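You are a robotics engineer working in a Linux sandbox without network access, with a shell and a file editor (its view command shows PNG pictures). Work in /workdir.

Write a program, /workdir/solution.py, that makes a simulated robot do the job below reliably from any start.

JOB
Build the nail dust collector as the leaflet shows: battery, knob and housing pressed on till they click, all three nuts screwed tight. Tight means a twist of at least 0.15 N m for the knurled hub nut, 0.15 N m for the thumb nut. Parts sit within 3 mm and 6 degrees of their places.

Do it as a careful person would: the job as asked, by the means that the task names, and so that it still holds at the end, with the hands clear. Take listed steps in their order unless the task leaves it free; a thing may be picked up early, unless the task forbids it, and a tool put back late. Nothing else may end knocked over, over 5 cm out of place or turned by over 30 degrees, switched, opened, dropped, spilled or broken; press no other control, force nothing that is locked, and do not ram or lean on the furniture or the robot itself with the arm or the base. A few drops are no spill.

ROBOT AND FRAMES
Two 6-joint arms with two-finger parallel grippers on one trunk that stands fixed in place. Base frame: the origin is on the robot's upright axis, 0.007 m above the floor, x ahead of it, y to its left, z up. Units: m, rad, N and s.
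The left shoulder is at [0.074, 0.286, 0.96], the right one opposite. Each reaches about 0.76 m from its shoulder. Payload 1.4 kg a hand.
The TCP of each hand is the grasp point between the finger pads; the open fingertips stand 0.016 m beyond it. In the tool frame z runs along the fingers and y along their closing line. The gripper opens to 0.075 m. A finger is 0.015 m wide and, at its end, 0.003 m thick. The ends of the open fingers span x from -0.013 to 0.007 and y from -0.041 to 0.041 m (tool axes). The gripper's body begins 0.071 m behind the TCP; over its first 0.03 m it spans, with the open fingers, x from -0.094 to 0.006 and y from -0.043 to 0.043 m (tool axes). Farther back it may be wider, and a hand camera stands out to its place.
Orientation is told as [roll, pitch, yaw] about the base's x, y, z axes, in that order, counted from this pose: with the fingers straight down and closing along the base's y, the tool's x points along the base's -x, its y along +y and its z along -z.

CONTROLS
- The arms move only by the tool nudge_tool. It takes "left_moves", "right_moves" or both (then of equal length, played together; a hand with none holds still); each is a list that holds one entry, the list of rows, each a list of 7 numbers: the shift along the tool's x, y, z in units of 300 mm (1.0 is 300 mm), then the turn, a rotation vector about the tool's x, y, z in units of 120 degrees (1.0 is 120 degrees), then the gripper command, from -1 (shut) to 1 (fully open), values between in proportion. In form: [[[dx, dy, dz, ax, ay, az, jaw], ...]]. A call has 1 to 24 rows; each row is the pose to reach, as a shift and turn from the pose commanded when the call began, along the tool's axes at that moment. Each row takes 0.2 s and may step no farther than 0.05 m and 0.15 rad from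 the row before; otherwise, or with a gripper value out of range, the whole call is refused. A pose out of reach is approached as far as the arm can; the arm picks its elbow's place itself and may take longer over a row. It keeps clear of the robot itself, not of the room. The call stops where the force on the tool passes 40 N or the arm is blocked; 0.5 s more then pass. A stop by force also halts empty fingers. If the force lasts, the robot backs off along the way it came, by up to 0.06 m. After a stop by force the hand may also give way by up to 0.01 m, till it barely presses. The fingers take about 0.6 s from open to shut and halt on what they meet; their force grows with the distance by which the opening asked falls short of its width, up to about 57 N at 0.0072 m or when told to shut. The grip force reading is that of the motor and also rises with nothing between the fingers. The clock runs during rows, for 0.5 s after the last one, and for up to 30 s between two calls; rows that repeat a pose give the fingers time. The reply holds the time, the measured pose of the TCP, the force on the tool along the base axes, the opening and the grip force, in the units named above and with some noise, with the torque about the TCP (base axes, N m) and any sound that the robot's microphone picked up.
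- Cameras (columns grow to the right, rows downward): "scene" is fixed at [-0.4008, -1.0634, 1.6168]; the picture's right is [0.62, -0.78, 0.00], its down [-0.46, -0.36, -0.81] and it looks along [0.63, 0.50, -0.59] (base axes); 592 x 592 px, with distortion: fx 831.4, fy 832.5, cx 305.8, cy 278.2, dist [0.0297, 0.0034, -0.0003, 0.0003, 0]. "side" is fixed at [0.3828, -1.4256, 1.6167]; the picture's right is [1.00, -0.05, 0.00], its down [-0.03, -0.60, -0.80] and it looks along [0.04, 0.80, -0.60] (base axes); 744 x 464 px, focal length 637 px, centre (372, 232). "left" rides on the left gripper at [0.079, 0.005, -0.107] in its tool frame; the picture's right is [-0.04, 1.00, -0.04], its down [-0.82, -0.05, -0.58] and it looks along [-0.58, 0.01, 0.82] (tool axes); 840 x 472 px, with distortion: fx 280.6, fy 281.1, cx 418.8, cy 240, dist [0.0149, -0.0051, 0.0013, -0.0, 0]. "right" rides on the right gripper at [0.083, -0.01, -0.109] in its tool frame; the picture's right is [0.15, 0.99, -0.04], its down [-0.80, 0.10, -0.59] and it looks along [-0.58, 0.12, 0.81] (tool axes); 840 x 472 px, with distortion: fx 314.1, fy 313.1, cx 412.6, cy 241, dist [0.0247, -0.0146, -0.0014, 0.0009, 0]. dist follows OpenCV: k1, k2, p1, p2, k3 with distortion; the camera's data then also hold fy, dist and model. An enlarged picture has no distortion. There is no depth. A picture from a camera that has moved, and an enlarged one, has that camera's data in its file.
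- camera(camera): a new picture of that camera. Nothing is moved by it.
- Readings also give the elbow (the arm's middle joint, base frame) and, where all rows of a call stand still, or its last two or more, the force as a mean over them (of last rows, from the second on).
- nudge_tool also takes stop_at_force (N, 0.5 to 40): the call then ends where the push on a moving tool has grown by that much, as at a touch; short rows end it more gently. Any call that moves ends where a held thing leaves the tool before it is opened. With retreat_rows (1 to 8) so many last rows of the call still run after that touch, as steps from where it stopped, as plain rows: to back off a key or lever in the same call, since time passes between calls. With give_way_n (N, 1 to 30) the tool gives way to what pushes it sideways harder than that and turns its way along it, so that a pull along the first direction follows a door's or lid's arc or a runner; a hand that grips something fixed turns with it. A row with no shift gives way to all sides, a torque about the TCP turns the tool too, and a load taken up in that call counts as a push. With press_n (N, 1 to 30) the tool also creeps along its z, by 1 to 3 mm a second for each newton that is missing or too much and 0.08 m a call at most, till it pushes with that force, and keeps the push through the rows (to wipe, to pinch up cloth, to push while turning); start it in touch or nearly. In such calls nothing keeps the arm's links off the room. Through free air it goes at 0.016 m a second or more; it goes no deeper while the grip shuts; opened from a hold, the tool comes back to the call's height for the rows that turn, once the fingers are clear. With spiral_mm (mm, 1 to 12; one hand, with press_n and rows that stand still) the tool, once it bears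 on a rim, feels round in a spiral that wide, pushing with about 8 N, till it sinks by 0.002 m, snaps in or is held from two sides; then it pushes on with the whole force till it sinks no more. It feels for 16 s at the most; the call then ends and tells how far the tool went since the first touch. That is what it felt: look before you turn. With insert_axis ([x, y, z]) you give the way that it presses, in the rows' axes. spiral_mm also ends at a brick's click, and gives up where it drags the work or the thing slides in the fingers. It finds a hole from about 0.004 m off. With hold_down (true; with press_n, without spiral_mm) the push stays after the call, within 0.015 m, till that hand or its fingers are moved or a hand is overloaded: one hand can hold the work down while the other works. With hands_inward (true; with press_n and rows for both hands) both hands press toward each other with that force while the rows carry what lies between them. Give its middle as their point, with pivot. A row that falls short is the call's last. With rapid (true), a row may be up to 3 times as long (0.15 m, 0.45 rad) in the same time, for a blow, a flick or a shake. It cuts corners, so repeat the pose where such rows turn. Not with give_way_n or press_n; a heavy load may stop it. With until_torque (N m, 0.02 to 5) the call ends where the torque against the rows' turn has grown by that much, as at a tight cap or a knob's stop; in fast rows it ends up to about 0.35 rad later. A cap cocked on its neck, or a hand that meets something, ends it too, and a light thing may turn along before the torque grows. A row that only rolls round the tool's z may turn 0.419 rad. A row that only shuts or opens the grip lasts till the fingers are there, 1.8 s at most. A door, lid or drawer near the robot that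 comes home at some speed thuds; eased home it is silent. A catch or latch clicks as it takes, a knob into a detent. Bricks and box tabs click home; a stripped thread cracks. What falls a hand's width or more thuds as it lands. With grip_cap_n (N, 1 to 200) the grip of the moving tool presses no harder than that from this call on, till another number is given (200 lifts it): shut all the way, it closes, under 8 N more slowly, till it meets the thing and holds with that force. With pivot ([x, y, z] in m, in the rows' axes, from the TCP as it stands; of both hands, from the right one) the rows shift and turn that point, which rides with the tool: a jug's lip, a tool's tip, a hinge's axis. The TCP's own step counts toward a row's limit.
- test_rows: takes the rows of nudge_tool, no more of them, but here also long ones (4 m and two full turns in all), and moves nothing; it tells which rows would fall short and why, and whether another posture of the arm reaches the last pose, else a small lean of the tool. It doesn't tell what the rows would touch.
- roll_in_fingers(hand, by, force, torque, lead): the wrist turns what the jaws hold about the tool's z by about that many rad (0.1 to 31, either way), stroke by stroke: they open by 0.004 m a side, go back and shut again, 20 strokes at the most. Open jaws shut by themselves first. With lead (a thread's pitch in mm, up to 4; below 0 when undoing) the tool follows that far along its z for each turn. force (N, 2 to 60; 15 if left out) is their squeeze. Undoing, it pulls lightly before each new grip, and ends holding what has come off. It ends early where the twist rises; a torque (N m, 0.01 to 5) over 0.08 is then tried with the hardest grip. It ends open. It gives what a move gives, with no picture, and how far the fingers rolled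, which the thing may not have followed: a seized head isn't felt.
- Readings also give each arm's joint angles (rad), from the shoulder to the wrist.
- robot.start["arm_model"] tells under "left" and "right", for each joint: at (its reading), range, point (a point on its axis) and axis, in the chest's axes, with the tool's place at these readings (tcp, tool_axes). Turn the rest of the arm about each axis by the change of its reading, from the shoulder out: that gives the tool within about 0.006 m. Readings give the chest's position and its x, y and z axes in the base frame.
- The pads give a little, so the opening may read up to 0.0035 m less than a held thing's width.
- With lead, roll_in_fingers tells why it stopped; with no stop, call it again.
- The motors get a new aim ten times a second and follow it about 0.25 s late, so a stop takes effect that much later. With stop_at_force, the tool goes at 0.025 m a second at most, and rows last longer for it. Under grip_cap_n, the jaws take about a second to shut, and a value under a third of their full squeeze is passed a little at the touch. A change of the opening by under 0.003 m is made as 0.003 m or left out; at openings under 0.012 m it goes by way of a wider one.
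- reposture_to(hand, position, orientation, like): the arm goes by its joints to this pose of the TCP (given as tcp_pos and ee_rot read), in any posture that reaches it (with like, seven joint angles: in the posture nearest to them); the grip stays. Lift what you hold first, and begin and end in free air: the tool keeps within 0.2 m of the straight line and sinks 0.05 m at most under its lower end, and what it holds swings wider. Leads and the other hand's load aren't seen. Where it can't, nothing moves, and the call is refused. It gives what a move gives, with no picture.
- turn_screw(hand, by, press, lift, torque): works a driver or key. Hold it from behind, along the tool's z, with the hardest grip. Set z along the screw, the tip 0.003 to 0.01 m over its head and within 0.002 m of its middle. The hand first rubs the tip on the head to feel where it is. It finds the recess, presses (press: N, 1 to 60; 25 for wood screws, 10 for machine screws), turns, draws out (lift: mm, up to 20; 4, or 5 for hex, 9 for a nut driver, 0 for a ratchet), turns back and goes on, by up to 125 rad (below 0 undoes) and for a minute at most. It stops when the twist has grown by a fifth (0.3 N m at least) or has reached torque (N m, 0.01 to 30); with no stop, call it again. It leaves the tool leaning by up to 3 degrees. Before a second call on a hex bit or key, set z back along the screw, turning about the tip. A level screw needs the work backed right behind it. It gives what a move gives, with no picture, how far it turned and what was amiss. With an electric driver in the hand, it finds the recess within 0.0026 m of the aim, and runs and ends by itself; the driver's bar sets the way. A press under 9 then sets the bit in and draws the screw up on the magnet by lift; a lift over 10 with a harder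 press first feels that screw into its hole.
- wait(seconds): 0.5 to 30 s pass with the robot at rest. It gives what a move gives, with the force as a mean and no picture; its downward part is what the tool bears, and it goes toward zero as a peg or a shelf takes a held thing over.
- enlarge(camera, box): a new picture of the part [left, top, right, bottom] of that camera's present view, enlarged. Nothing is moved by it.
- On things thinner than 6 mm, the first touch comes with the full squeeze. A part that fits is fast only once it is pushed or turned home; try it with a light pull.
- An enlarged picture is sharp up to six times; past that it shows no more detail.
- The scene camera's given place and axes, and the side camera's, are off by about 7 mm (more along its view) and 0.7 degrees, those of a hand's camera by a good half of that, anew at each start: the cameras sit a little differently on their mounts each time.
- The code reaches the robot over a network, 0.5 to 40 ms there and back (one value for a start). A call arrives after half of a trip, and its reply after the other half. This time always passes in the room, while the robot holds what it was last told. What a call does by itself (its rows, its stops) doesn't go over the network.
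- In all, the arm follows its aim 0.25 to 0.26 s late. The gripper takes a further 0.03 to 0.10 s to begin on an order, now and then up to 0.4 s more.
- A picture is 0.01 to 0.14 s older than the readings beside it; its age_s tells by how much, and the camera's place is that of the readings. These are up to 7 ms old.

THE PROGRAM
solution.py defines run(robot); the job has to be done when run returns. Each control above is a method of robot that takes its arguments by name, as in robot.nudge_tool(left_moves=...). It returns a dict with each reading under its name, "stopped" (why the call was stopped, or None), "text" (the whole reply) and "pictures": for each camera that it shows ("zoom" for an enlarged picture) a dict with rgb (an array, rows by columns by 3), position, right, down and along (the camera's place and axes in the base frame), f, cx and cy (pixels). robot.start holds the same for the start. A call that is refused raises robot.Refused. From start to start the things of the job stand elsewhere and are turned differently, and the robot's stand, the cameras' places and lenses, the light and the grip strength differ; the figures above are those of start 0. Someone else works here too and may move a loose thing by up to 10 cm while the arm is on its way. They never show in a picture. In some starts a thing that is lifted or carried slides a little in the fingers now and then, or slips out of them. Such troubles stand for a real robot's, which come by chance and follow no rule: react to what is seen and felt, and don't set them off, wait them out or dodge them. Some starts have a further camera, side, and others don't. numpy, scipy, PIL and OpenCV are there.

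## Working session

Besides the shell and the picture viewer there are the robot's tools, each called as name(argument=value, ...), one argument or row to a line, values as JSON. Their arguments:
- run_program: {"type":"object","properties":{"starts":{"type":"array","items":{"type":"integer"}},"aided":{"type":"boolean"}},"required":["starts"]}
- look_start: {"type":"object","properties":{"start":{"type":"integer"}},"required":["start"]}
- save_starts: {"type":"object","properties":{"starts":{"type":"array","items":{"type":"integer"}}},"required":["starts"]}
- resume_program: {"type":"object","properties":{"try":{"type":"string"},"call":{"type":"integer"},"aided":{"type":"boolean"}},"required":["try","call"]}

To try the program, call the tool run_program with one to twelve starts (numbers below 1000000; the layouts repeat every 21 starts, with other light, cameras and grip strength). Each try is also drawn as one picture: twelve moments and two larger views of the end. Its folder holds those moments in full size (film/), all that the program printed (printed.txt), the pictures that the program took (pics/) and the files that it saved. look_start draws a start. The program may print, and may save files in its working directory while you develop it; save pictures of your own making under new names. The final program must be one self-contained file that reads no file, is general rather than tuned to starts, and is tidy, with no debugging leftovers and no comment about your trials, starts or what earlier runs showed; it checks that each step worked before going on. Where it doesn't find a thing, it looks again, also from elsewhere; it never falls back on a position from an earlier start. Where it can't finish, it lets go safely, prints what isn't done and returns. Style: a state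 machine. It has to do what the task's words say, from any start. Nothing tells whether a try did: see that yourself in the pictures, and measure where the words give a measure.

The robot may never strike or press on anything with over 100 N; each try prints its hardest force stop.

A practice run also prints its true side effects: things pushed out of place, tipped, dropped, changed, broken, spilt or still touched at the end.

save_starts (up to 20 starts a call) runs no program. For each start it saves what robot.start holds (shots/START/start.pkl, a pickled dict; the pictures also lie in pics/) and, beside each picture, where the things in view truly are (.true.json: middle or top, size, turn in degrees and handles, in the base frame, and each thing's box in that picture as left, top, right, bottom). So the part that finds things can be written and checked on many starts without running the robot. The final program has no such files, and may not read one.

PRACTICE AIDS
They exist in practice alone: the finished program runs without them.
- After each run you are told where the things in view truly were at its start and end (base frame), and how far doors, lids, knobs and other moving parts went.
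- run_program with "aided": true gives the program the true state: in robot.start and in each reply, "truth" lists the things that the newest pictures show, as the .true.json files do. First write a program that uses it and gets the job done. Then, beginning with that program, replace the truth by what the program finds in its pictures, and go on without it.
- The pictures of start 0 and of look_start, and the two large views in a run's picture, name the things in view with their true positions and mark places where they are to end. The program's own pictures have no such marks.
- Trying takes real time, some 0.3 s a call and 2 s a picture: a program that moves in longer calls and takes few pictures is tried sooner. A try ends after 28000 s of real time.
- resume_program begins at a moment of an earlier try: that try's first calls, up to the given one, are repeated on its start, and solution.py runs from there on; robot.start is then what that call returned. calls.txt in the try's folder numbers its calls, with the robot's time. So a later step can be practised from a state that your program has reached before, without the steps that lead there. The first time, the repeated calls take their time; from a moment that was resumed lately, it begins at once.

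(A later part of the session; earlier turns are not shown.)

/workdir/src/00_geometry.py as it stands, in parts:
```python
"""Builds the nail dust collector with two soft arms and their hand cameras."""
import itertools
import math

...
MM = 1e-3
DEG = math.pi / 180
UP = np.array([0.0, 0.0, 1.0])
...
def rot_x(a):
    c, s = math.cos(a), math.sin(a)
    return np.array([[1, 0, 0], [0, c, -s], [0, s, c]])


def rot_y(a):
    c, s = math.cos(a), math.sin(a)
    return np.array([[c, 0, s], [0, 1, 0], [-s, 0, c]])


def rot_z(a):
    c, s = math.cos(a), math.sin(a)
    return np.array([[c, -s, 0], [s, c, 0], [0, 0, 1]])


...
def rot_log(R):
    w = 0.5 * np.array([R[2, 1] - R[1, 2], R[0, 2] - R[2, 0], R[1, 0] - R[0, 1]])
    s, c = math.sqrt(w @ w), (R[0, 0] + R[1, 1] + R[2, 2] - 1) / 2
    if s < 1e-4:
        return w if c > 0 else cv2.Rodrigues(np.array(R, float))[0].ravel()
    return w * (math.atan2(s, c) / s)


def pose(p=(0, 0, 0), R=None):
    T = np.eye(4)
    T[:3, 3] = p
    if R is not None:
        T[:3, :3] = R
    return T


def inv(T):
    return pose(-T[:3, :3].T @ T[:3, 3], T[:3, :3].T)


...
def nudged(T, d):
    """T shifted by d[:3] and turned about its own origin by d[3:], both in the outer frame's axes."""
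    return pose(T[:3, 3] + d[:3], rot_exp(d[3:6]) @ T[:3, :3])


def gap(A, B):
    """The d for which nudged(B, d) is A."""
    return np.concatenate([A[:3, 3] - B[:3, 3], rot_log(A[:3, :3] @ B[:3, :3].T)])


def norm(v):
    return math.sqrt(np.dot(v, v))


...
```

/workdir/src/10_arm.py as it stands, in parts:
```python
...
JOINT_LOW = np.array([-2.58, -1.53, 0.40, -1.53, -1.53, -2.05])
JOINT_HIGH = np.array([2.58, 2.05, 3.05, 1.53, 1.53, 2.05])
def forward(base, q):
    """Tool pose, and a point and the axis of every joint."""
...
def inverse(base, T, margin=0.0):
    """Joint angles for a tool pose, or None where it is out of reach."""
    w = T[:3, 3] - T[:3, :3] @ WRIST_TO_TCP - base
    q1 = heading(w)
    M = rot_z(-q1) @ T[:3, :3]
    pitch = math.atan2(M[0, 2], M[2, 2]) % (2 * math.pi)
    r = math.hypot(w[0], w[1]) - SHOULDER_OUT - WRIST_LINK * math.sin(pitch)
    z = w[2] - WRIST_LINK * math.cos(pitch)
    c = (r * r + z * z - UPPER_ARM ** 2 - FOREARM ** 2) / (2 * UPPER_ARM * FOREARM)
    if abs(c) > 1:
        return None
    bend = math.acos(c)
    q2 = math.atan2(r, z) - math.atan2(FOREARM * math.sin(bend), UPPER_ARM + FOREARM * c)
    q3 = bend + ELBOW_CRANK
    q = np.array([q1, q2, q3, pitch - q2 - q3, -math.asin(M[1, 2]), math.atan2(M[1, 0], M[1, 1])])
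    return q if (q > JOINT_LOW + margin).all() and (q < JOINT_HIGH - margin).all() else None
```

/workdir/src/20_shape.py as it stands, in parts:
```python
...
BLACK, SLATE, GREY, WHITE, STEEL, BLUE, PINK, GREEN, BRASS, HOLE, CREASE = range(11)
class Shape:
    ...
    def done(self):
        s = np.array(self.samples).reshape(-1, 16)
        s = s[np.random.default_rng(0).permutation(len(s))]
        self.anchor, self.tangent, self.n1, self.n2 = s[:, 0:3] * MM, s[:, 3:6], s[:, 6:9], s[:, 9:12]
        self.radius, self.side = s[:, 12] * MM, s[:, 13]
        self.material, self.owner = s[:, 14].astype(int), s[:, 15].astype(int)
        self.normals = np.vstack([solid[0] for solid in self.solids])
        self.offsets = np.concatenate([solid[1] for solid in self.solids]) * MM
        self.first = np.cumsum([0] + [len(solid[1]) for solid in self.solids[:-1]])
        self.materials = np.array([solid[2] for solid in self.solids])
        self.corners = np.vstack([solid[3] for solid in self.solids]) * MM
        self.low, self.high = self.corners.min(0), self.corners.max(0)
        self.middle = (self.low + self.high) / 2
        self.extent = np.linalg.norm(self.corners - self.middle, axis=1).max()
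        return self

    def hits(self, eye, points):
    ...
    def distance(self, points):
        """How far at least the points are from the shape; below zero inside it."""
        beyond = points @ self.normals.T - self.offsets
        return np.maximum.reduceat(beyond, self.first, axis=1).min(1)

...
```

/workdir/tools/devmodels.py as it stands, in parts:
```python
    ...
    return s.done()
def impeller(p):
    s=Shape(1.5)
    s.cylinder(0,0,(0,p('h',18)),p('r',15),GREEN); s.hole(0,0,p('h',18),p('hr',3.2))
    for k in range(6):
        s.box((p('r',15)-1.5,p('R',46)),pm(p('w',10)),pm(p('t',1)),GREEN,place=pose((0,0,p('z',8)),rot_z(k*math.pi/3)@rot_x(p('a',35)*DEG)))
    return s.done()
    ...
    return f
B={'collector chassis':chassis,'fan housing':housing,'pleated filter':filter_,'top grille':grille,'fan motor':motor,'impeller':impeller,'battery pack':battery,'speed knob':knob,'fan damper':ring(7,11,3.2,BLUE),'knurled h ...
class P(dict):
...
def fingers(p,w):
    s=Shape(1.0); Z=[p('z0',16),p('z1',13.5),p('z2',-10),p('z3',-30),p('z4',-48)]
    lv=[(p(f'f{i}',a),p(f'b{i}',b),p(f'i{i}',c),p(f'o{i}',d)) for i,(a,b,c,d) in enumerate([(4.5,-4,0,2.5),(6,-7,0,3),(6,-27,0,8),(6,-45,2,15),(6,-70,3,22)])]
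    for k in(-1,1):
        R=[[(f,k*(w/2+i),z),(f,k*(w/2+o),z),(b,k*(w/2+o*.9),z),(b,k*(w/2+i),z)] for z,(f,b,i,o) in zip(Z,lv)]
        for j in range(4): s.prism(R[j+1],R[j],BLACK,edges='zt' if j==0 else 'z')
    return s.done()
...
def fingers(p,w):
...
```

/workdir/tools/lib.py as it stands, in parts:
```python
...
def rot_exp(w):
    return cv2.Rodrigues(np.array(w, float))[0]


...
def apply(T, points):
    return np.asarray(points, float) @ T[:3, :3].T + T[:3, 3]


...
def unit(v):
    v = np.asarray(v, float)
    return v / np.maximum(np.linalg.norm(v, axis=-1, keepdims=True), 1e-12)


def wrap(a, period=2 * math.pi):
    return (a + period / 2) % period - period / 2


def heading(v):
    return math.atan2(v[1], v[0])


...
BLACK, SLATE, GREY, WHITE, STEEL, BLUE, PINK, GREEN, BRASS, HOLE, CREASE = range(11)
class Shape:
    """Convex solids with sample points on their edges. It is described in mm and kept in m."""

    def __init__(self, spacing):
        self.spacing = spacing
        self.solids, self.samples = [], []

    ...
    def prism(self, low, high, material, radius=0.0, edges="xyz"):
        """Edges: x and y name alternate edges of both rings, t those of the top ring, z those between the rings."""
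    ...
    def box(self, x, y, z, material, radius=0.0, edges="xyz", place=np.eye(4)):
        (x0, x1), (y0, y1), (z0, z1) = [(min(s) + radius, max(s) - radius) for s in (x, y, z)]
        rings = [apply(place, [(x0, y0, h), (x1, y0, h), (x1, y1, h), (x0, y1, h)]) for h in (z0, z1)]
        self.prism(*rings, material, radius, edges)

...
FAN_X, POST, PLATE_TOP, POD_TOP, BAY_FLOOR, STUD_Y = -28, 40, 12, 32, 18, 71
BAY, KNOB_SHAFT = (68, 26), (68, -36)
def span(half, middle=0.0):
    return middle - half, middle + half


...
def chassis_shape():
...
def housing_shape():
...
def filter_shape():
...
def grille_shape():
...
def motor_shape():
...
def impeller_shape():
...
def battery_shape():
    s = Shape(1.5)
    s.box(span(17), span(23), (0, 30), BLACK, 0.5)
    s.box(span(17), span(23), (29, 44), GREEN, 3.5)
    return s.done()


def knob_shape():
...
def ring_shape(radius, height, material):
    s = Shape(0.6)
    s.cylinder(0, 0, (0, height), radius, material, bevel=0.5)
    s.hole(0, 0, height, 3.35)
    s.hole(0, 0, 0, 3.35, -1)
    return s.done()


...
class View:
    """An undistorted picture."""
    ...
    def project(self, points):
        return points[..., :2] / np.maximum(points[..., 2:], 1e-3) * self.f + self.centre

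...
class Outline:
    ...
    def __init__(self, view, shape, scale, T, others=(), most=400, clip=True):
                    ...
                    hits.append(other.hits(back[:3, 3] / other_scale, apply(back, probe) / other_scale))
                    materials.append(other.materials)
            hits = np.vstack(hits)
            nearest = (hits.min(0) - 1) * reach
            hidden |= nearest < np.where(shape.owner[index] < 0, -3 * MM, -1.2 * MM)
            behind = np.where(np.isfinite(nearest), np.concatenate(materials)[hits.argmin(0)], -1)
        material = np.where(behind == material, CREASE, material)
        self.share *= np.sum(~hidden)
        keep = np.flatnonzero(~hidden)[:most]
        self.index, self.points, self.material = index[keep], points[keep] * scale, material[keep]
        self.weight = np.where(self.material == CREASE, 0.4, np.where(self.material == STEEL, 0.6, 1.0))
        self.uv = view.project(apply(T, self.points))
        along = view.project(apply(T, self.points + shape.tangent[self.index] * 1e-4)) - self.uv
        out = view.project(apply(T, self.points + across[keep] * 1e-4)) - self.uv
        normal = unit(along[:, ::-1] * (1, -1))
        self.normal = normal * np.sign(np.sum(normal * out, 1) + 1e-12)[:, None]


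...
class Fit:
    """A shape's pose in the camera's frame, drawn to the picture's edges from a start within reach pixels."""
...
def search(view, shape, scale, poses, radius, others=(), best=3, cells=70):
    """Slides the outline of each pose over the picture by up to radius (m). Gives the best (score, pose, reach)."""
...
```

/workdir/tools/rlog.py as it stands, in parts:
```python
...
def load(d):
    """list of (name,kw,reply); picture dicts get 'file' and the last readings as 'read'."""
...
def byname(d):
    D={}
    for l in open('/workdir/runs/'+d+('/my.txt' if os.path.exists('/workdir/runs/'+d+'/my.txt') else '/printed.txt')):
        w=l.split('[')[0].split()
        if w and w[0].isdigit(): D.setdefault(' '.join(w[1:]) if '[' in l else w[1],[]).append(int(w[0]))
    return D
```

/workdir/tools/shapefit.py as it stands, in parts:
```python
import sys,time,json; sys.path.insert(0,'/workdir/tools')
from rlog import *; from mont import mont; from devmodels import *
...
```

View /tmp/m.png

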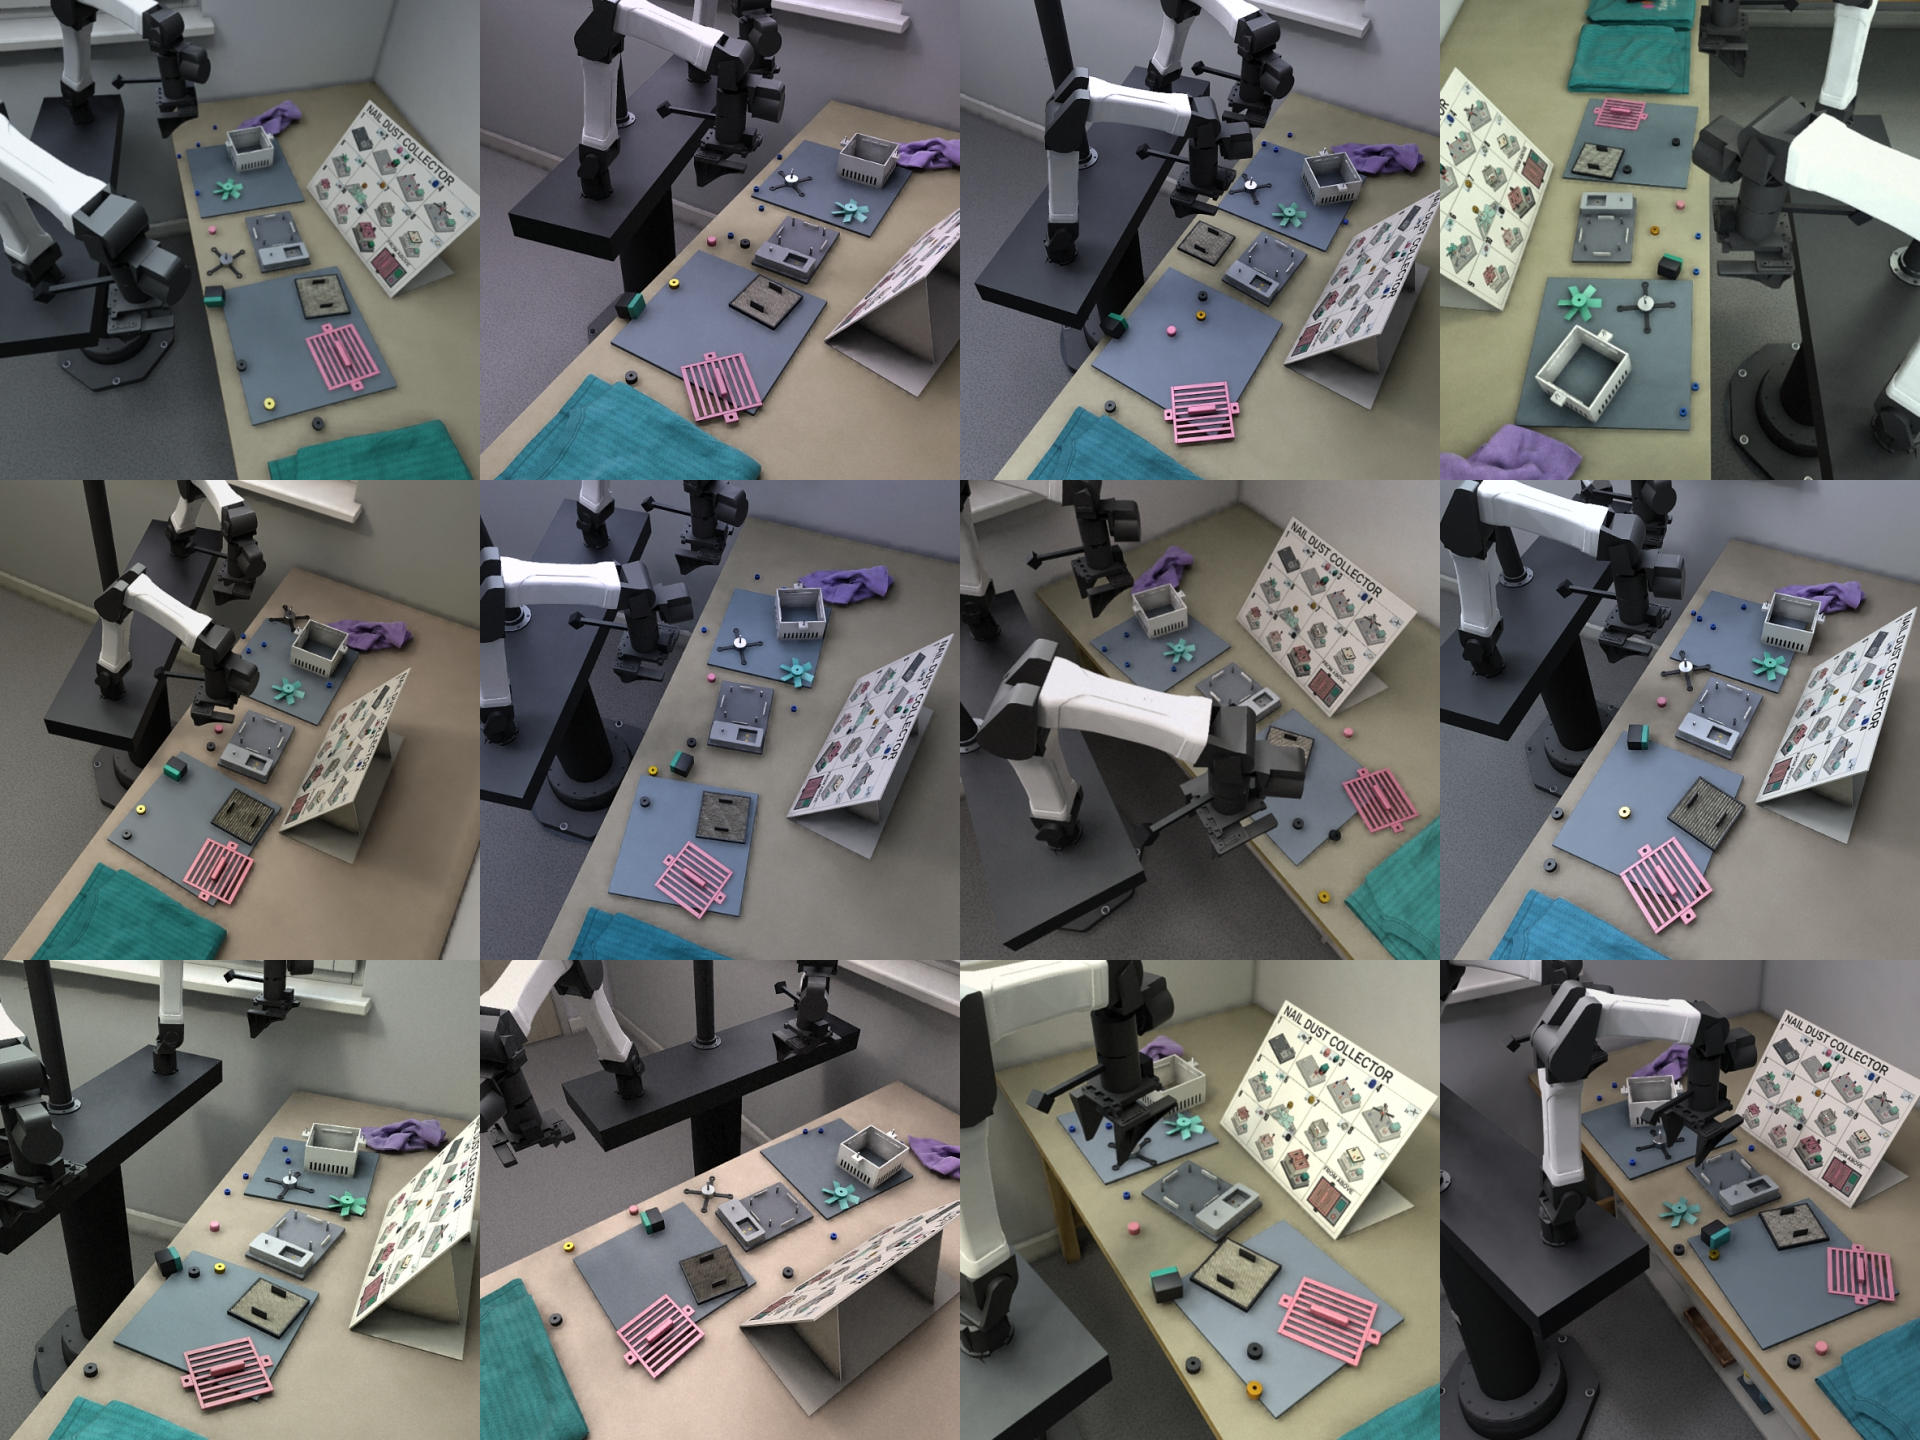

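```bash
cd /workdir && python3 - <<'E'
import re
s=open('src/00_geometry.py').read()
s=s.replace("import itertools\n","import functools\nimport itertools\n")
s+='''

def twice(R):
    return np.kron(np.eye(2), R)


def lever(r):
    """Carries a nudge over to a point at r from its origin."""
    L = np.eye(6)
    L[:3, 3:] = np.cross(r, np.eye(3))
    return L


def spread(shift, turn):
    """Six standard deviations, from one or three in mm and one or three in degrees."""
    return np.concatenate([np.ones(3) * shift * MM, np.ones(3) * turn * DEG])
'''
open('src/00_geometry.py','w').write(s)
E
cat > src/22_hand.py <<'E'


# ---------------------------------------------------------------- the hand, in mm in the tool frame

# Sections of a finger: z, front x, back x, and its inner and outer face counted from the opening.
FINGER = [(16.2, 6.3, -2.6, 0.6, 1.9), (14.7, 7.0, -5.5, 0.0, 2.8), (-10.5, 6.5, -27.7, 0.6, 7.6),
          (-16.5, 6.9, -33.0, 1.1, 9.5), (-47.2, 6.9, -66.0, 3.5, 22.4), (-53.6, 8.3, -87.7, 2.7, 23.7)]
PINCH = np.array([0.0, 0.0, 10 * MM])
FULL_OPENING = 0.075


@functools.lru_cache(maxsize=None)
def hand_shape(opening, fine=False):
    s = Shape(1.0)
    for k in (-1, 1):
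        rings = [[(x, k * (opening / 2 + y), z) for x, y in ((f, i), (f, o), (b, i + 0.6 * (o - i)), (b, i))]
                 for z, f, b, i, o in FINGER]
        for j, (low, high) in enumerate(zip(rings[1:], rings)):
            s.spacing = (1.2 if j else 0.25) if fine else 30
            s.prism(low, high, BLACK, edges="z" if j else "zt")
    if not fine:
        s.box((-94, 8), (-62, 62), (-101, -60), BLACK)
        s.box((-78, -10), (-34, 34), (-200, -101), BLACK)
        s.box((-10, 80), (-8, 8), (-125, -100), BLACK, edges="x")
        s.box((-16, 16), (-20, 20), (-16, 16), BLACK, place=pose((81, 0, -108), rot_y(-35 * DEG)))
    return s.done()
E
cat > src/40_belief.py <<'E'


# ---------------------------------------------------------------- what is believed about all poses

class Belief:
    """One error-state Kalman filter for the arms' faults, the cameras' mounts, the kit's size and all poses."""
    SIZE = 200

    def __init__(self):
        self.P = np.zeros((self.SIZE, self.SIZE))
        self.members, self.used, self.scale = [], 0, 1.0
        self.states = self.enlist(self, [0.05])

    def enlist(self, member, sigmas):
        states = self.used + np.arange(len(sigmas))
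        self.P[states, states] = np.square(sigmas)
        self.members.append(member)
        self.used += len(sigmas)
        return states

    def correct(self, change):
        self.scale *= math.exp(change[0])

    def update(self, H, information, residual, pull=0.0):
        """residual() is what was measured less what is believed."""
        PH = self.P @ H.T
        gain = PH @ np.linalg.inv(np.eye(len(H)) + information @ H @ PH)
        done = np.zeros(self.SIZE)
        for _ in range(2):
            change = gain @ (information @ (residual() + H @ done) + pull) - done
            done += change
            for member in self.members:
                member.correct(change[member.states])
        self.P -= gain @ information @ PH.T
        self.P = (self.P + self.P.T) / 2


class Frame:
    """An uncertain pose that rides on a parent, or stands in the base frame."""

    def __init__(self, belief, parent, local, sigmas):
        self.belief, self.parent, self.local = belief, parent, local
        self.states = belief.enlist(self, sigmas)

    @property
    def T(self):
        return self.parent.T @ self.local if self.parent else self.local

    def correct(self, change):
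        self.local = nudged(self.local, change)

    def jacobian(self):
        J, R = np.zeros((6, Belief.SIZE)), np.eye(3)
        if self.parent:
            R = self.parent.T[:3, :3]
            J = lever(R @ self.local[:3, 3]) @ self.parent.jacobian()
        J[:, self.states] = twice(R)
        return J

    def seen_from(self, other):
        return inv(other.T) @ self.T

    def jacobian_from(self, other):
        T = other.T
        return twice(T[:3, :3].T) @ (self.jacobian() - lever(self.T[:3, 3] - T[:3, 3]) @ other.jacobian())

    def attach(self, parent):
        H, P = self.jacobian_from(parent), self.belief.P
        self.local, self.parent = self.seen_from(parent), parent
        P[self.states] = H @ P
        P[:, self.states] = P @ H.T

    def loosen(self, sigmas, about=None):
        """It may have moved by so much, along its parent's axes and about a point in its parent's frame."""
        L = np.eye(6) if about is None else lever(self.local[:3, 3] - about)
        self.belief.P[np.ix_(self.states, self.states)] += L @ np.diag(sigmas ** 2) @ L.T

    def put(self, parent, T, sigmas):
        self.parent, self.local = parent, inv(parent.T) @ T
        self.belief.P[self.states] = self.belief.P[:, self.states] = 0.0
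        self.loosen(sigmas)

    def pin(self, local, sigmas):
        """Takes it as measured that the frame has this pose on its parent."""
        self.belief.update(self.jacobian_from(self.parent), np.diag(sigmas ** -2.0), lambda: gap(local, self.local))


def camera_pose(picture):
    U, _, V = np.linalg.svd(np.array([picture["right"], picture["down"], picture["along"]]).T)
    return pose(picture["position"], U @ V)


class Camera(Frame):
    def __init__(self, belief, name, picture, arm=None):
        self.name, self.whole = name, View(picture)
        self.given = inv(arm.reading) @ camera_pose(picture) if arm else camera_pose(picture)
        self.gain = np.ones(3)
        super().__init__(belief, arm, self.given, spread(5, 0.4) if arm else spread(9, 0.7))
E
cat > src/45_motion.py <<'E'


# ---------------------------------------------------------------- moving an arm

class Setback(Exception):
    """A step did not go as planned."""


class Arm:
    """An arm's readings and commands. T is where its tool is believed to be in truth."""
    OFFSET = np.array([20, 20, 20, 25, 25, 50]) * 1e-3
    SLACK = np.array([2.5, 1.2, 1.5, 4, 4, 6]) * 1e-3
    SAG = np.array([3, 4, 12]) * 1e-3
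    SLACK_TRAVEL = np.array([0.01, 0.1, 0.1, 0.05, 0.02, 0.02])

    def __init__(self, robot, belief, side):
        self.robot, self.belief, self.side = robot, belief, side
        self.sign = 1 if side == "right" else -1
        chest, model = np.array(robot.start["chest position"]), robot.start["arm_model"][side]
        self.base = chest + (0.06, -0.3 * self.sign, 0.0)
        self.faults = np.zeros(15)
        self.states = belief.enlist(self, np.concatenate([self.OFFSET, self.SLACK, self.SAG]))
        self.q, self.opening, self.load = None, FULL_OPENING, None
        self.read(robot.start)
        U, _, V = np.linalg.svd(np.array(model["tool_axes"]).T)
        self.note(pose(chest + model["tcp"], U @ V))
        self.aim = self.reading
        self.camera = Camera(belief, side, robot.start["pictures"][side], self)

    def read(self, reply):
        roll, pitch, yaw = reply[self.side + "_ee_rot"]
        self.note(pose(reply[self.side + "_tcp_pos"], rot_z(yaw) @ rot_y(pitch) @ rot_x(roll) @ rot_y(math.pi)))
        self.width = reply[self.side + "_gripper_width"]
        self.force = np.array(reply[self.side + "_contact_force"])

    def note(self, reading):
        """Takes a new reading of the tool's pose. What was known of the joints' slack fades as they move."""
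        q = inverse(self.base, reading, None)
        if self.q is not None:
            moved = np.abs(q - self.q)
            kept = np.exp(-(moved + 0.1 * moved.max()) / self.SLACK_TRAVEL)
            slack, P = self.states[6:12], self.belief.P
            self.faults[6:12] *= kept
            P[slack] *= kept[:, None]
            P[:, slack] *= kept
            P[slack, slack] += (1 - kept ** 2) * self.SLACK ** 2
        self.reading, self.q = reading, q
        self.effect = self.fault_effect(q)
        self.correct(0.0)

    def fault_effect(self, q):
        """How offsets, slack and sag under the arm's own weight add to the joint angles."""
        _, points, axes = forward(self.base, q)
        middles = [(points[1] + points[2]) / 2, (points[2] + points[3]) / 2, points[4] + 0.04 * axes[5]]
        weights = [-14.4 * UP, -9.6 * UP, -14.4 * UP]
        effect = np.hstack([np.eye(6), np.eye(6), np.zeros((6, 3))])
        for i in range(3):
            effect[i + 1, 12 + i] = np.cross(middles[i:] - points[i + 1], weights[i:]).sum(0) @ axes[1]
        return effect

    def correct(self, change):
        self.faults += change
        self.true_q = self.q + self.effect @ self.faults
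        self.T = forward(self.base, self.true_q)[0]

    def jacobian(self):
        T, points, axes = forward(self.base, self.true_q)
        J = np.zeros((6, Belief.SIZE))
        J[:, self.states] = np.vstack([np.cross(axes, T[:3, 3] - points).T, axes.T]) @ self.effect
        return J

    def play(self, aims, opening=None, **options):
        """Commands these poses one after the other. Gives the last reply."""
        self.opening = self.opening if opening is None else min(opening, FULL_OPENING)
        for first in range(0, len(aims), 16):
            steps = [inv(self.aim) @ aim for aim in aims[first:first + 16]]
            rows = [[*(S[:3, 3] / 0.3), *(rot_log(S[:3, :3]) / (120 * DEG)), 2 * self.opening / FULL_OPENING - 1]
                    for S in steps]
            try:
                reply = self.robot.nudge_tool(**{self.side + "_moves": [np.array(rows).tolist()]}, **options)
            except self.robot.Refused as refusal:
                raise Setback(f"a move was refused: {refusal}") from None
            self.read(reply)
            self.aim = self.reading if reply["stopped"] else self.aim @ steps[-1]
            if reply["stopped"]:
                break
        return reply

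    def follow(self, postures, opening=None):
        """Goes through true joint angles."""
        aims = [forward(self.base, q - self.fault_effect(q) @ self.faults)[0] for q in postures]
        if self.play(dense([self.aim] + aims), opening)["stopped"]:
            raise Setback(f"the {self.side} arm was stopped on its way")

    def step(self, d, pace=0.03, opening=None, **options):
        """Nudges the commanded pose along a straight line, by pace (m) a row."""
        return self.play(dense([self.aim, nudged(self.aim, d)], pace), opening, **options)

    def rise(self, dz, pace=0.03, **options):
        return self.step(np.array([0, 0, dz, 0, 0, 0]), pace, **options)

    def go(self, T, pace=0.03, **options):
        return self.step(gap(T, self.T), pace, **options)

    def jaws(self, opening, **options):
        return self.play([self.aim], opening, **options)


def dense(poses, pace=0.045):
    """The poses after the first, with as many between them as the rows' limits need."""
    rows = []
    for A, B in zip(poses, poses[1:]):
        d = gap(B, A)
        count = int(max(norm(d[:3]) / pace, norm(d[3:]) / 0.145)) + 1
        rows += [nudged(A, d * (k + 1) / count) for k in range(count)]
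    return rows
E
python3 - <<'E'
s=open('/workdir/src/10_arm.py').read()
s=s.replace('''"""Joint angles for a tool pose, or None where it is out of reach."""''','''"""Joint angles for a tool pose, or None where it is out of reach. Without a margin no limit is heeded."""''')
s=s.replace('''    if abs(c) > 1:
        return None
    bend = math.acos(c)''','''    if abs(c) > 1 and margin is not None:
        return None
    bend = math.acos(min(1.0, max(-1.0, c)))''')
s=s.replace('''    return q if (q > JOINT_LOW + margin).all() and (q < JOINT_HIGH - margin).all() else None''','''    return q if margin is None or leeway(q) > margin else None


def leeway(q):
    return np.minimum(q - JOINT_LOW, JOINT_HIGH - q).min()''')
s=s.replace("-math.asin(M[1, 2])","-math.asin(min(1.0, max(-1.0, M[1, 2])))")
open('/workdir/src/10_arm.py','w').write(s)
E
python3 - <<'E'
import pickle
S=pickle.load(open('/workdir/shots/3/start.pkl','rb')); print(S.keys()); print(S['arm_model']['right']); print(S['right_tcp_pos'],S['chest position'])
E
```

```text
dict_keys(['stopped', 'text', 'time', 'left_tcp_pos', 'left_ee_rot', 'left_contact_force', 'left_ft_torque', 'left_gripper_width', 'left_grip_force', 'left_joint angles', 'left_elbow', 'right_tcp_pos', 'right_ee_rot', 'right_contact_force', 'right_ft_torque', 'right_gripper_width', 'right_grip_force', 'right_joint angles', 'right_elbow', 'chest position', 'chest axes', 'pictures', 'arm_model'])
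{'at': [0.49323, 0.19199, 0.0, 1.68354, 1.26449, 1.56713, 0.49114], 'range': [[-2.58309, 3.01942], [-1.53589, 2.05949], [0.0, 0.0], [0.03491, 3.05433], [-1.53589, 1.53589], [0.03491, 3.10669], [-2.05949, 2.05949]], 'point': [[0.06, -0.3, -0.0409], [0.0776, -0.2905, 0.0], [0.0776, -0.2905, 0.0], [0.122, -0.2667, 0.2591], [0.3437, -0.1475, 0.2429], [0.3786, -0.1287, 0.1689], [0.3438, -0.1473, 0.1336]], 'axis': [[0.0, 0.0, 1.0], [-0.4735, 0.8808, 0.0], [0.0, 0.0, 0.0], [-0.4735, 0.8808, 0.0], [-0.4735, 0.8808, 0.0], [-0.8808, -0.4735, -0.0016], [-0.0004, 0.004, -1.0]], 'slides': [False, False, False, False, False, False, False], 'tcp': [0.2997, -0.1469, 0.0026], 'tool_axes': [[-1.0, -0.0022, 0.0004], [-0.0022, 1.0, 0.004], [-0.0004, 0.004, -1.0]]}
[0.2997, -0.147, 0.9627] [-0.0, 0.0001, 0.96]
```

```bash
cd /workdir && python3 - <<'E'
s=open('src/20_shape.py').read()
s=s.replace('''        self.extent = np.linalg.norm(self.corners - self.middle, axis=1).max()
''','''        self.extent = np.linalg.norm(self.corners - self.middle, axis=1).max()
        self.probes = np.vstack([self.corners, self.anchor[:150]])
''')
s+='''

def separation(a, b, limit):
    """About how far apart two bodies (shape, scale, pose) are, up to the limit."""
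    for (shape, scale, T), (other, other_scale, other_T) in ((a, b), (b, a)):
        relative = inv(T) @ other_T
        if norm(apply(relative, other.middle * other_scale) - shape.middle * scale) > (
                shape.extent * scale + other.extent * other_scale + limit):
            break
        points = apply(relative, other.probes * other_scale) / scale
        points = points[np.all((points > shape.low - abs(limit)) & (points < shape.high + abs(limit)), 1)]
        if len(points):
            limit = min(limit, shape.distance(points).min() * scale)
    return limit
'''
open('src/20_shape.py','w').write(s)
E
cat > src/50_kit.py <<'E'


# ---------------------------------------------------------------- the parts, how they are held and where they go

ROUND = 24


class Kind:
    """turns: how often it looks the same in a full turn. grips: (point in mm, width in mm, yaws in degrees)."""

    def __init__(self, name, shape, colour, turns, grips, count=1, flips=False):
        self.name, self.shape, self.colour, self.turns, self.count = name, shape, colour, turns, count
        self.grips = [(np.array(point) * MM, width * MM, yaw * DEG) for point, width, yaws in grips for yaw in yaws]
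        self.flip = pose(2 * shape.middle, rot_x(math.pi)) if flips else None


CHASSIS = Kind("chassis", chassis_shape(), GREY, 1, [((68, y, 22), 54, (90, 270)) for y in (-40, 0, 40)])
KNOB = Kind("knob", knob_shape(), PINK, ROUND, [((0, 0, 9.5), 22, [0])])
BATTERY = Kind("battery", battery_shape(), GREEN, 2, [((0, 0, 29), 46, [0]), ((0, 0, 29), 34, [90])])
DAMPER = Kind("damper", ring_shape(7, 11, BLUE), BLUE, ROUND, [((0, 0, 8.5), 14, [0])], 4, True)
MOTOR = Kind("motor", motor_shape(), BLACK, 4, [((0, 0, 12.5), 34, range(0, 90, 15))])
IMPELLER = Kind("impeller", impeller_shape(), GREEN, 6, [((0, 0, 17.5), 32, range(0, 60, 15))])
HUB_NUT = Kind("hub nut", ring_shape(10.8, 12, BRASS), BRASS, ROUND, [((0, 0, 9.5), 22, [0])], 1, True)
HOUSING = Kind("housing", housing_shape(), GREY, 2, [((60, 0, 69.5), 4, (90, 270))])
FILTER = Kind("filter", filter_shape(), BLACK, 2, [((35, 0, 18), 3, (90, 270))])
GRILLE = Kind("grille", grille_shape(), PINK, 2, [((0, 0, 12.5), 12, [90])])
THUMB_NUT = Kind("thumb nut", ring_shape(11.3, 13, BLACK), BLACK, ROUND, [((0, 0, 9.5), 23, [0])], 2, True)
KIT = [CHASSIS, HOUSING, GRILLE, FILTER, IMPELLER, MOTOR, BATTERY, KNOB, HUB_NUT, DAMPER, THUMB_NUT]


def turned(T, count):
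    return [T @ pose(R=rot_z(2 * math.pi * k / count)) for k in range(count)]


class Thing(Frame):
    def __init__(self, belief, kind):
        super().__init__(belief, None, np.eye(4), np.zeros(6))
        self.kind, self.name, self.shape = kind, kind.name, kind.shape
        self.known, self.seat = False, None

    @property
    def middle(self):
        return apply(self.T, self.shape.middle * self.belief.scale)

    def body(self, T=None):
        return self.shape, self.belief.scale, self.T if T is None else T


class Seat:
    """Where a part goes on its host (mm), how far it slides in (mm), and how it is made fast."""

    def __init__(self, kind, host, place, depth, fixing=None, turns=None):
        self.kind, self.host, self.fixing = kind, host, fixing
        self.place, self.depth, self.turns = np.array(place) * MM, depth * MM, turns or kind.turns
        self.thing = None

    def pose(self, above=0.0):
        return self.host.T @ pose(self.place * self.host.belief.scale + UP * above)

    @property
    def mouth(self):
        return self.depth * self.host.belief.scale

    def nearest(self, T, above=0.0):
        """The pose over this seat that is the least turned from T."""
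        own = self.pose(above)
        yaw = heading((inv(own) @ T)[:3, 0])
        return own @ pose(R=rot_z(yaw if self.turns == ROUND else yaw - wrap(yaw, 2 * math.pi / self.turns)))

    def misfit(self, thing):
        """How far a thing is beside and above this seat, and how far it is turned from it."""
        d = inv(self.nearest(thing.T)) @ thing.T
        return norm(d[:2, 3]), d[2, 3], norm(rot_log(d[:3, :3]))


def leaflet_steps(chassis, motor, housing):
    posts = [(FAN_X + x, y, PLATE_TOP) for x in span(POST) for y in span(POST)]
    return [Seat(KNOB, chassis, (*KNOB_SHAFT, POD_TOP), 12, "press"),
            Seat(BATTERY, chassis, (*BAY, BAY_FLOOR), POD_TOP - BAY_FLOOR, "press"),
            *[Seat(DAMPER, chassis, post, 22) for post in posts],
            Seat(MOTOR, chassis, (FAN_X, 0, 23), 11),
            Seat(IMPELLER, motor, (0, 0, 18), 29, turns=ROUND),
            Seat(HUB_NUT, motor, (0, 0, 36), 11, "screw"),
            Seat(HOUSING, chassis, (FAN_X, 0, PLATE_TOP), 8, "press"),
            Seat(FILTER, housing, (0, 0, 62), 10),
            Seat(GRILLE, housing, (0, 0, 72), 18),
            *[Seat(THUMB_NUT, housing, (0, y, 76), 14, "screw") for y in span(STUD_Y)]]
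E
cat > src/55_world.py <<'E'


# ---------------------------------------------------------------- the robot and the table

class World:
    FIT_ERROR = spread((0.12, 0.12, 0.5), 0.25)

    def __init__(self, robot):
        self.robot, self.belief = robot, Belief()
        self.left, self.right = self.arms = [Arm(robot, self.belief, side) for side in ("left", "right")]
        self.fixed = [Camera(self.belief, name, robot.start["pictures"][name])
                      for name in ("scene", "side") if name in robot.start["pictures"]]
        self.table = Frame(self.belief, None, pose((0, 0, self.right.base[2] - 0.22)), spread((0, 0, 30), 0))
        self.things = [Thing(self.belief, kind) for kind in KIT for _ in range(kind.count)]
        self.fixtures = []

    def all(self, kind):
        return [thing for thing in self.things if thing.kind is kind]

    def bodies(self, but=()):
        """What stands on the table."""
        return ([thing.body() for thing in self.things if thing.known and thing not in but]
                + [(shape, 1.0, self.table.T @ T) for shape, T in self.fixtures])

    def occluders(self, camera, but=()):
        hands = [(hand_shape(round(arm.width / MM)), 1.0, arm.T) for arm in self.arms if arm not in but]
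        back = inv(camera.T)
        return [(shape, scale, back @ T) for shape, scale, T in self.bodies(but) + hands]

    def snap(self, camera, points, margin):
        """An enlarged picture of the points with a margin (m) round them, or None if they are out of view."""
        points, whole = apply(inv(camera.T), points), camera.whole
        points = points[points[:, 2] > 0.03]
        if not len(points):
            return None
        uv, pad = whole.project(points), whole.f * margin / points[:, 2:]
        low, high = np.maximum((uv - pad).min(0), 0), np.minimum((uv + pad).max(0), whole.size)
        if np.any(high - low < 4):
            return None
        half = whole.size * min(1.0, max(np.max((high - low) / whole.size), 1 / 6)) / 2
        middle = np.clip((low + high) / 2, half, whole.size - half)
        box = np.rint([*(middle - half), *(middle + half)]).astype(int).tolist()
        picture = self.robot.enlarge(camera=camera.name, box=box)["pictures"]["zoom"]
        if camera.parent:
            camera.parent.note(camera_pose(picture) @ inv(camera.given))
        return View(picture, camera.gain)

    def expect(self, camera, frame, scaled=True):
        """A frame's believed pose in a camera's frame, how that hangs on the state, and its covariance."""
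        expected, H = frame.seen_from(camera), frame.jacobian_from(camera)
        if scaled:
            H[:3, self.belief.states[0]] -= expected[:3, 3]
        return expected, H, H @ self.belief.P @ H.T + np.diag(spread(0.5, 0.4) ** 2)

    def accept(self, camera, frame, fit, scaled=True):
        _, H, _ = self.expect(camera, frame, scaled)
        before, ray = self.belief.scale, unit(fit.T[:3, 3])
        axes = twice(rot_exp(np.cross(UP, ray)))
        error = self.FIT_ERROR * np.repeat([max(1.0, norm(fit.T[:3, 3]) / 0.2), 1.0], 3)
        soften = np.linalg.inv(np.eye(6) + fit.information @ axes @ np.diag(error ** 2) @ axes.T)

        def residual():
            size = self.belief.scale / before if scaled else 1.0
            return gap(pose(fit.T[:3, 3] * size, fit.T[:3, :3]), frame.seen_from(camera))

        self.belief.update(H, soften @ fit.information, residual, soften @ fit.pull)

    def match(self, view, shape, scale, expected, covariance, others):
        """The best fit of a shape near where it is expected."""
        middle = apply(expected, shape.middle * scale)
        L, across = lever(middle - expected[:3, 3]), np.eye(3) - np.outer(unit(middle), unit(middle))
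        radius = 3 * math.sqrt(np.linalg.eigvalsh(across @ (L @ covariance @ L.T)[:3, :3] @ across)[-1])
        fits = [Fit(view, shape, scale, expected, expected, covariance, others,
                    min(30.0, max(8.0, min(radius, 3 * MM) * view.f / middle[2])))]
        if fits[0].score < 0.8 or radius > 4 * MM:
            swing = 2.5 * math.sqrt(expected[:3, 2] @ covariance[3:, 3:] @ expected[:3, 2])
            count = 0 if shape.extent < 0.02 else min(3, int(swing / (4 * DEG) + 0.5))
            poses = [expected @ pose(R=rot_z(k * 4 * DEG)) for k in range(-count, count + 1)]
            fits += [Fit(view, shape, scale, start, expected, covariance, others, reach)
                     for _, start, reach in search(view, shape, scale, poses, radius + 3 * MM, others, 2)]
        for fit in fits:
            d = gap(fit.T, expected)
            fit.surprise = d @ np.linalg.solve(covariance, d)
        return max(fits, key=lambda fit: fit.score - 0.002 * fit.surprise)

    def sight(self, camera, view, thing):
        expected, _, covariance = self.expect(camera, thing)
        fit = self.match(view, thing.shape, self.belief.scale, expected, covariance, self.occluders(camera, [thing]))
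        thing.fit = fit
        if fit.score < 0.5 or fit.share < 0.12 or fit.surprise > 60:
            return False
        self.accept(camera, thing, fit)
        return True

    def look(self, camera, things, focus=None, margin=0.015):
        """Takes one picture and learns from it where the things are. Gives those that it shows as expected."""
        if focus is None:
            focus = np.vstack([apply(thing.T, thing.shape.corners * self.belief.scale) for thing in things])
        view = self.snap(camera, focus, margin)
        return [thing for thing in things if view and self.sight(camera, view, thing)]

    def find_fingers(self, arm):
        """Learns how a hand's camera sits from where it sees the fingers."""
        shape = hand_shape(round(arm.width / MM, 1), True)
        view = self.snap(arm.camera, apply(arm.T, shape.corners[shape.corners[:, 2] > -0.02]), 0.02)
        expected, _, covariance = self.expect(arm.camera, arm, False)
        fit = self.match(view, shape, 1.0, expected, covariance, [])
        arm.fit = fit
        if fit.score > 0.5:
            self.accept(arm.camera, arm, fit, False)
        return fit.score > 0.5
E
grep -n "BLACK\|CREASE" /tmp/t.py | head; cat /tmp/t.py | head -60
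```

```text
34:            sg=reach/2.5; odds=rs**2*np.exp(-.5*(pl/sg)**2);tot=odds.sum(1);miss=(odds*pl).sum(1)/(tot+1e-9);wt=(o.material==BLACK)*tot/(tot+.1)/sg**2*.2; gr['s'].append((tot/(tot+.1))[o.material==BLACK].mean())
import sys,time; sys.path.insert(0,'tools')
from rlog import *; from mont import mont; from devmodels import *
np.set_printoptions(suppress=True,linewidth=200,precision=1)
G=[];p=P()
def add(views,T0,cov,rad):
    v,w=views[0]; sh=fingers(p,w)
    c=search(v,sh,1,[T0],rad,cells=100)
    if not c: return
    f=max([Fit(v,sh,1,T,T0,cov,reach=30) for _,T,r in c],key=lambda f:f.score)
    G.append(dict(V=views,T0=T0,T=f.T,C=cov))
for st in (2,16,19,12):
    L=load(f'008_start{st}'); D=byname(f'008_start{st}')
    for h in('right','left'):
        add([(view(pic(L,i)),pic(L,i)['read'][h+'_gripper_width']*1e3) for i in D['finger '+h][:4]],inv(mount(L[0][2],h)),np.diag([.004]*3+[.005]*3)**2,.012)
for st in (3,13,4):
    L=load(f'007_start{st}'); D=byname(f'007_start{st}')
    for i in D['side'][1::2]+D['scene'][1::2]:
        pc=pic(L,i); r=pc['read']; a=r['right_ee_rot']; T=pose(r['right_tcp_pos'],rot_z(a[2])@rot_y(a[1])@rot_x(a[0])@rot_y(math.pi))
        if st==3: add([(view(pc),0.)],inv(campose(pc))@T,np.diag([.01]*3+[.06]*3)**2,.03)
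for reach in(20,16,12,10,8,6,5,4,4,3,3):
    fingers(p,0); keys=list(p); H=np.eye(len(keys))/2**2; g=np.zeros(len(keys)); cache={}
    for gr in G:
        Ci=np.linalg.inv(gr['C']); A=Ci.copy(); Bm=0; a=Ci@gap(gr['T0'],gr['T']); T=gr['T']; gr['s']=[]
        for v,w in gr['V']:
            w=round(w,1); sh=fingers(p,w)
            if 0 not in cache:
                s0=fingers(p,0); cache[0]=[]
                for k in keys:
                    for d in(.001,-.001):
                        q=P(p);q[k]+=d;s2=fingers(q,0)
                        if len(s2.anchor)==len(s0.anchor): break
                    cache[0].append((s2.anchor-s0.anchor)/d)
            o=Outline(v,sh,1,T,(),900); pl,rs=edge_candidates(v,o,1.,int(reach*1.5))
            sg=reach/2.5; odds=rs**2*np.exp(-.5*(pl/sg)**2);tot=odds.sum(1);miss=(odds*pl).sum(1)/(tot+1e-9);wt=(o.material==BLACK)*tot/(tot+.1)/sg**2*.2; gr['s'].append((tot/(tot+.1))[o.material==BLACK].mean())
            J,_=edge_jacobian(v,o,T); K=np.array([np.sum(J[:,:3]*(d[o.index]@T[:3,:3].T),1) for d in cache[0]]).T
            A+=J.T@(J*wt[:,None]);Bm=Bm+J.T@(K*wt[:,None]);a=a+J.T@(wt*miss);H+=K.T@(K*wt[:,None]);g+=K.T@(wt*miss)
        Ai=np.linalg.inv(A); H-=Bm.T@Ai@Bm; g-=Bm.T@Ai@a; gr['u']=(Ai,Bm,a)
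    d=np.linalg.solve(H,g)
    for k,x in zip(keys,d): p[k]+=x
    for gr in G: Ai,Bm,a=gr['u']; gr['T']=nudged(gr['T'],Ai@(a-Bm@d))
for j in range(6): print([round(float(p[k+str(j)]),1) for k in 'zfbio'])
for gr in G: print(gap(inv(gr['T']),inv(gr['T0']))*1e3 if len(gr['V'])>1 else '',np.array(gr['s'])*100)
ims=[]
for gr,k in [(G[2],0),(G[3],2),(G[4],3),(G[8],0),(G[9],0),(G[11],0)]:
    v,w=gr['V'][k]; v.rgb=255*(v.rgb/255)**.6; ims.append(draw(v,fingers(p,w),1,gr['T']))
mont(ims,3,'pics/a.png',640)
```

```bash
cd /workdir && python3 - <<'E'
s=open('src/20_shape.py').read()
s=s.replace('''    def __init__(self, spacing):
        self.spacing = spacing
''','''    def __init__(self, spacing, creases=True):
        self.spacing, self.creases = spacing, creases
''')
open('src/20_shape.py','w').write(s)
s=open('src/22_hand.py').read()
s=s.replace("s = Shape(1.0)","s = Shape(1.0, creases=False)")
open('src/22_hand.py','w').write(s)
s=open('src/30_vision.py').read()
s=s.replace('''        keep = np.flatnonzero(~hidden)[:most]
''','''        keep = np.flatnonzero(~hidden & (shape.creases | (material != CREASE)))[:most]
''')
open('src/30_vision.py','w').write(s)
E
./b; cat > /tmp/r.py <<'E'
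import sys,time; sys.path.insert(0,'/workdir/tools')
from lib import *; import rlog
np.set_printoptions(precision=1,suppress=True,linewidth=220)
for d in sys.argv[1:]:
    L=rlog.load(d); D=rlog.byname(d)
    def full(p): p=dict(p); p['rgb']=cv2.imread(p['file'])[...,::-1]; return p
    class R: pass
    r=R(); r.start=dict(L[0][2]); r.start['pictures']={k:full(p) for k,p in r.start['pictures'].items()}
    w=World(r); t=r.start['truth'][0]; ch=w.all(CHASSIS)[0]
    ch.put(w.table,pose([*t['centre'][:2],t['foot_top_z'][0]],rot_z(t['yaw']*DEG)),spread((5,5,0),(0,0,1)));ch.known=True
    w.table.loosen(spread(0,0)); w.belief.P[w.table.states[2],w.table.states[2]]=.005**2; w.belief.scale=t['size'][0]/.2; w.belief.P[0,0]=.02**2
    for i,(n,kw,rep) in enumerate(L):
        if i==0: continue
        if 'time' in rep: [a.read(rep) for a in w.arms]; continue
        r.enlarge=lambda **k:{'pictures':{'zoom':full(rlog.pic(L,i))}}
        a=w.left if kw['camera']=='left' else w.right; t0=time.time()
        if i in D['finger '+a.side]:
            if i not in D['finger '+a.side][:3]: continue
            ok=w.find_fingers(a); print(i,'fingers',a.side,'%.2f %.0f'%(a.fit.score,a.fit.surprise),gap(a.camera.local,a.camera.given)*1e3)
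        elif i not in D['second']:
            e=ch.seen_from(a); ok=w.look(a.camera,[ch]); f=ch.fit
            print(i,len(ok),'%.2f %.2f %4.1f'%(f.score,f.share,f.surprise),gap(inv(ch.seen_from(a)),inv(e))*1e3,'sc %.3f'%w.belief.scale,a.faults[6:12]*1e3,'%.2f'%(time.time()-t0))
    print(a.faults*1e3,gap(a.camera.local,a.camera.given)*1e3,'ch err',(ch.T[:3,3]-[*t['centre'][:2],t['foot_top_z'][0]])*1e3,t['size'][0]/.2)
E
export OMP_NUM_THREADS=1; python3 /tmp/r.py 008_start16 008_start19
```

```text
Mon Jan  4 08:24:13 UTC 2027Traceback (most recent call last):
  File "/tmp/r.py", line 19, in <module>
    ok=w.find_fingers(a); print(i,'fingers',a.side,'%.2f %.0f'%(a.fit.score,a.fit.surprise),gap(a.camera.local,a.camera.given)*1e3)
  File "/workdir/tools/lib.py", line 1076, in find_fingers
    expected, _, covariance = self.expect(arm.camera, arm, False)
                              ~~~~~~~~~~~^^^^^^^^^^^^^^^^^^^^^^^^
  File "/workdir/tools/lib.py", line 1020, in expect
    expected, H = frame.seen_from(camera), frame.jacobian_from(camera)
                  ^^^^^^^^^^^^^^^
AttributeError: 'Arm' object has no attribute 'seen_from'
```

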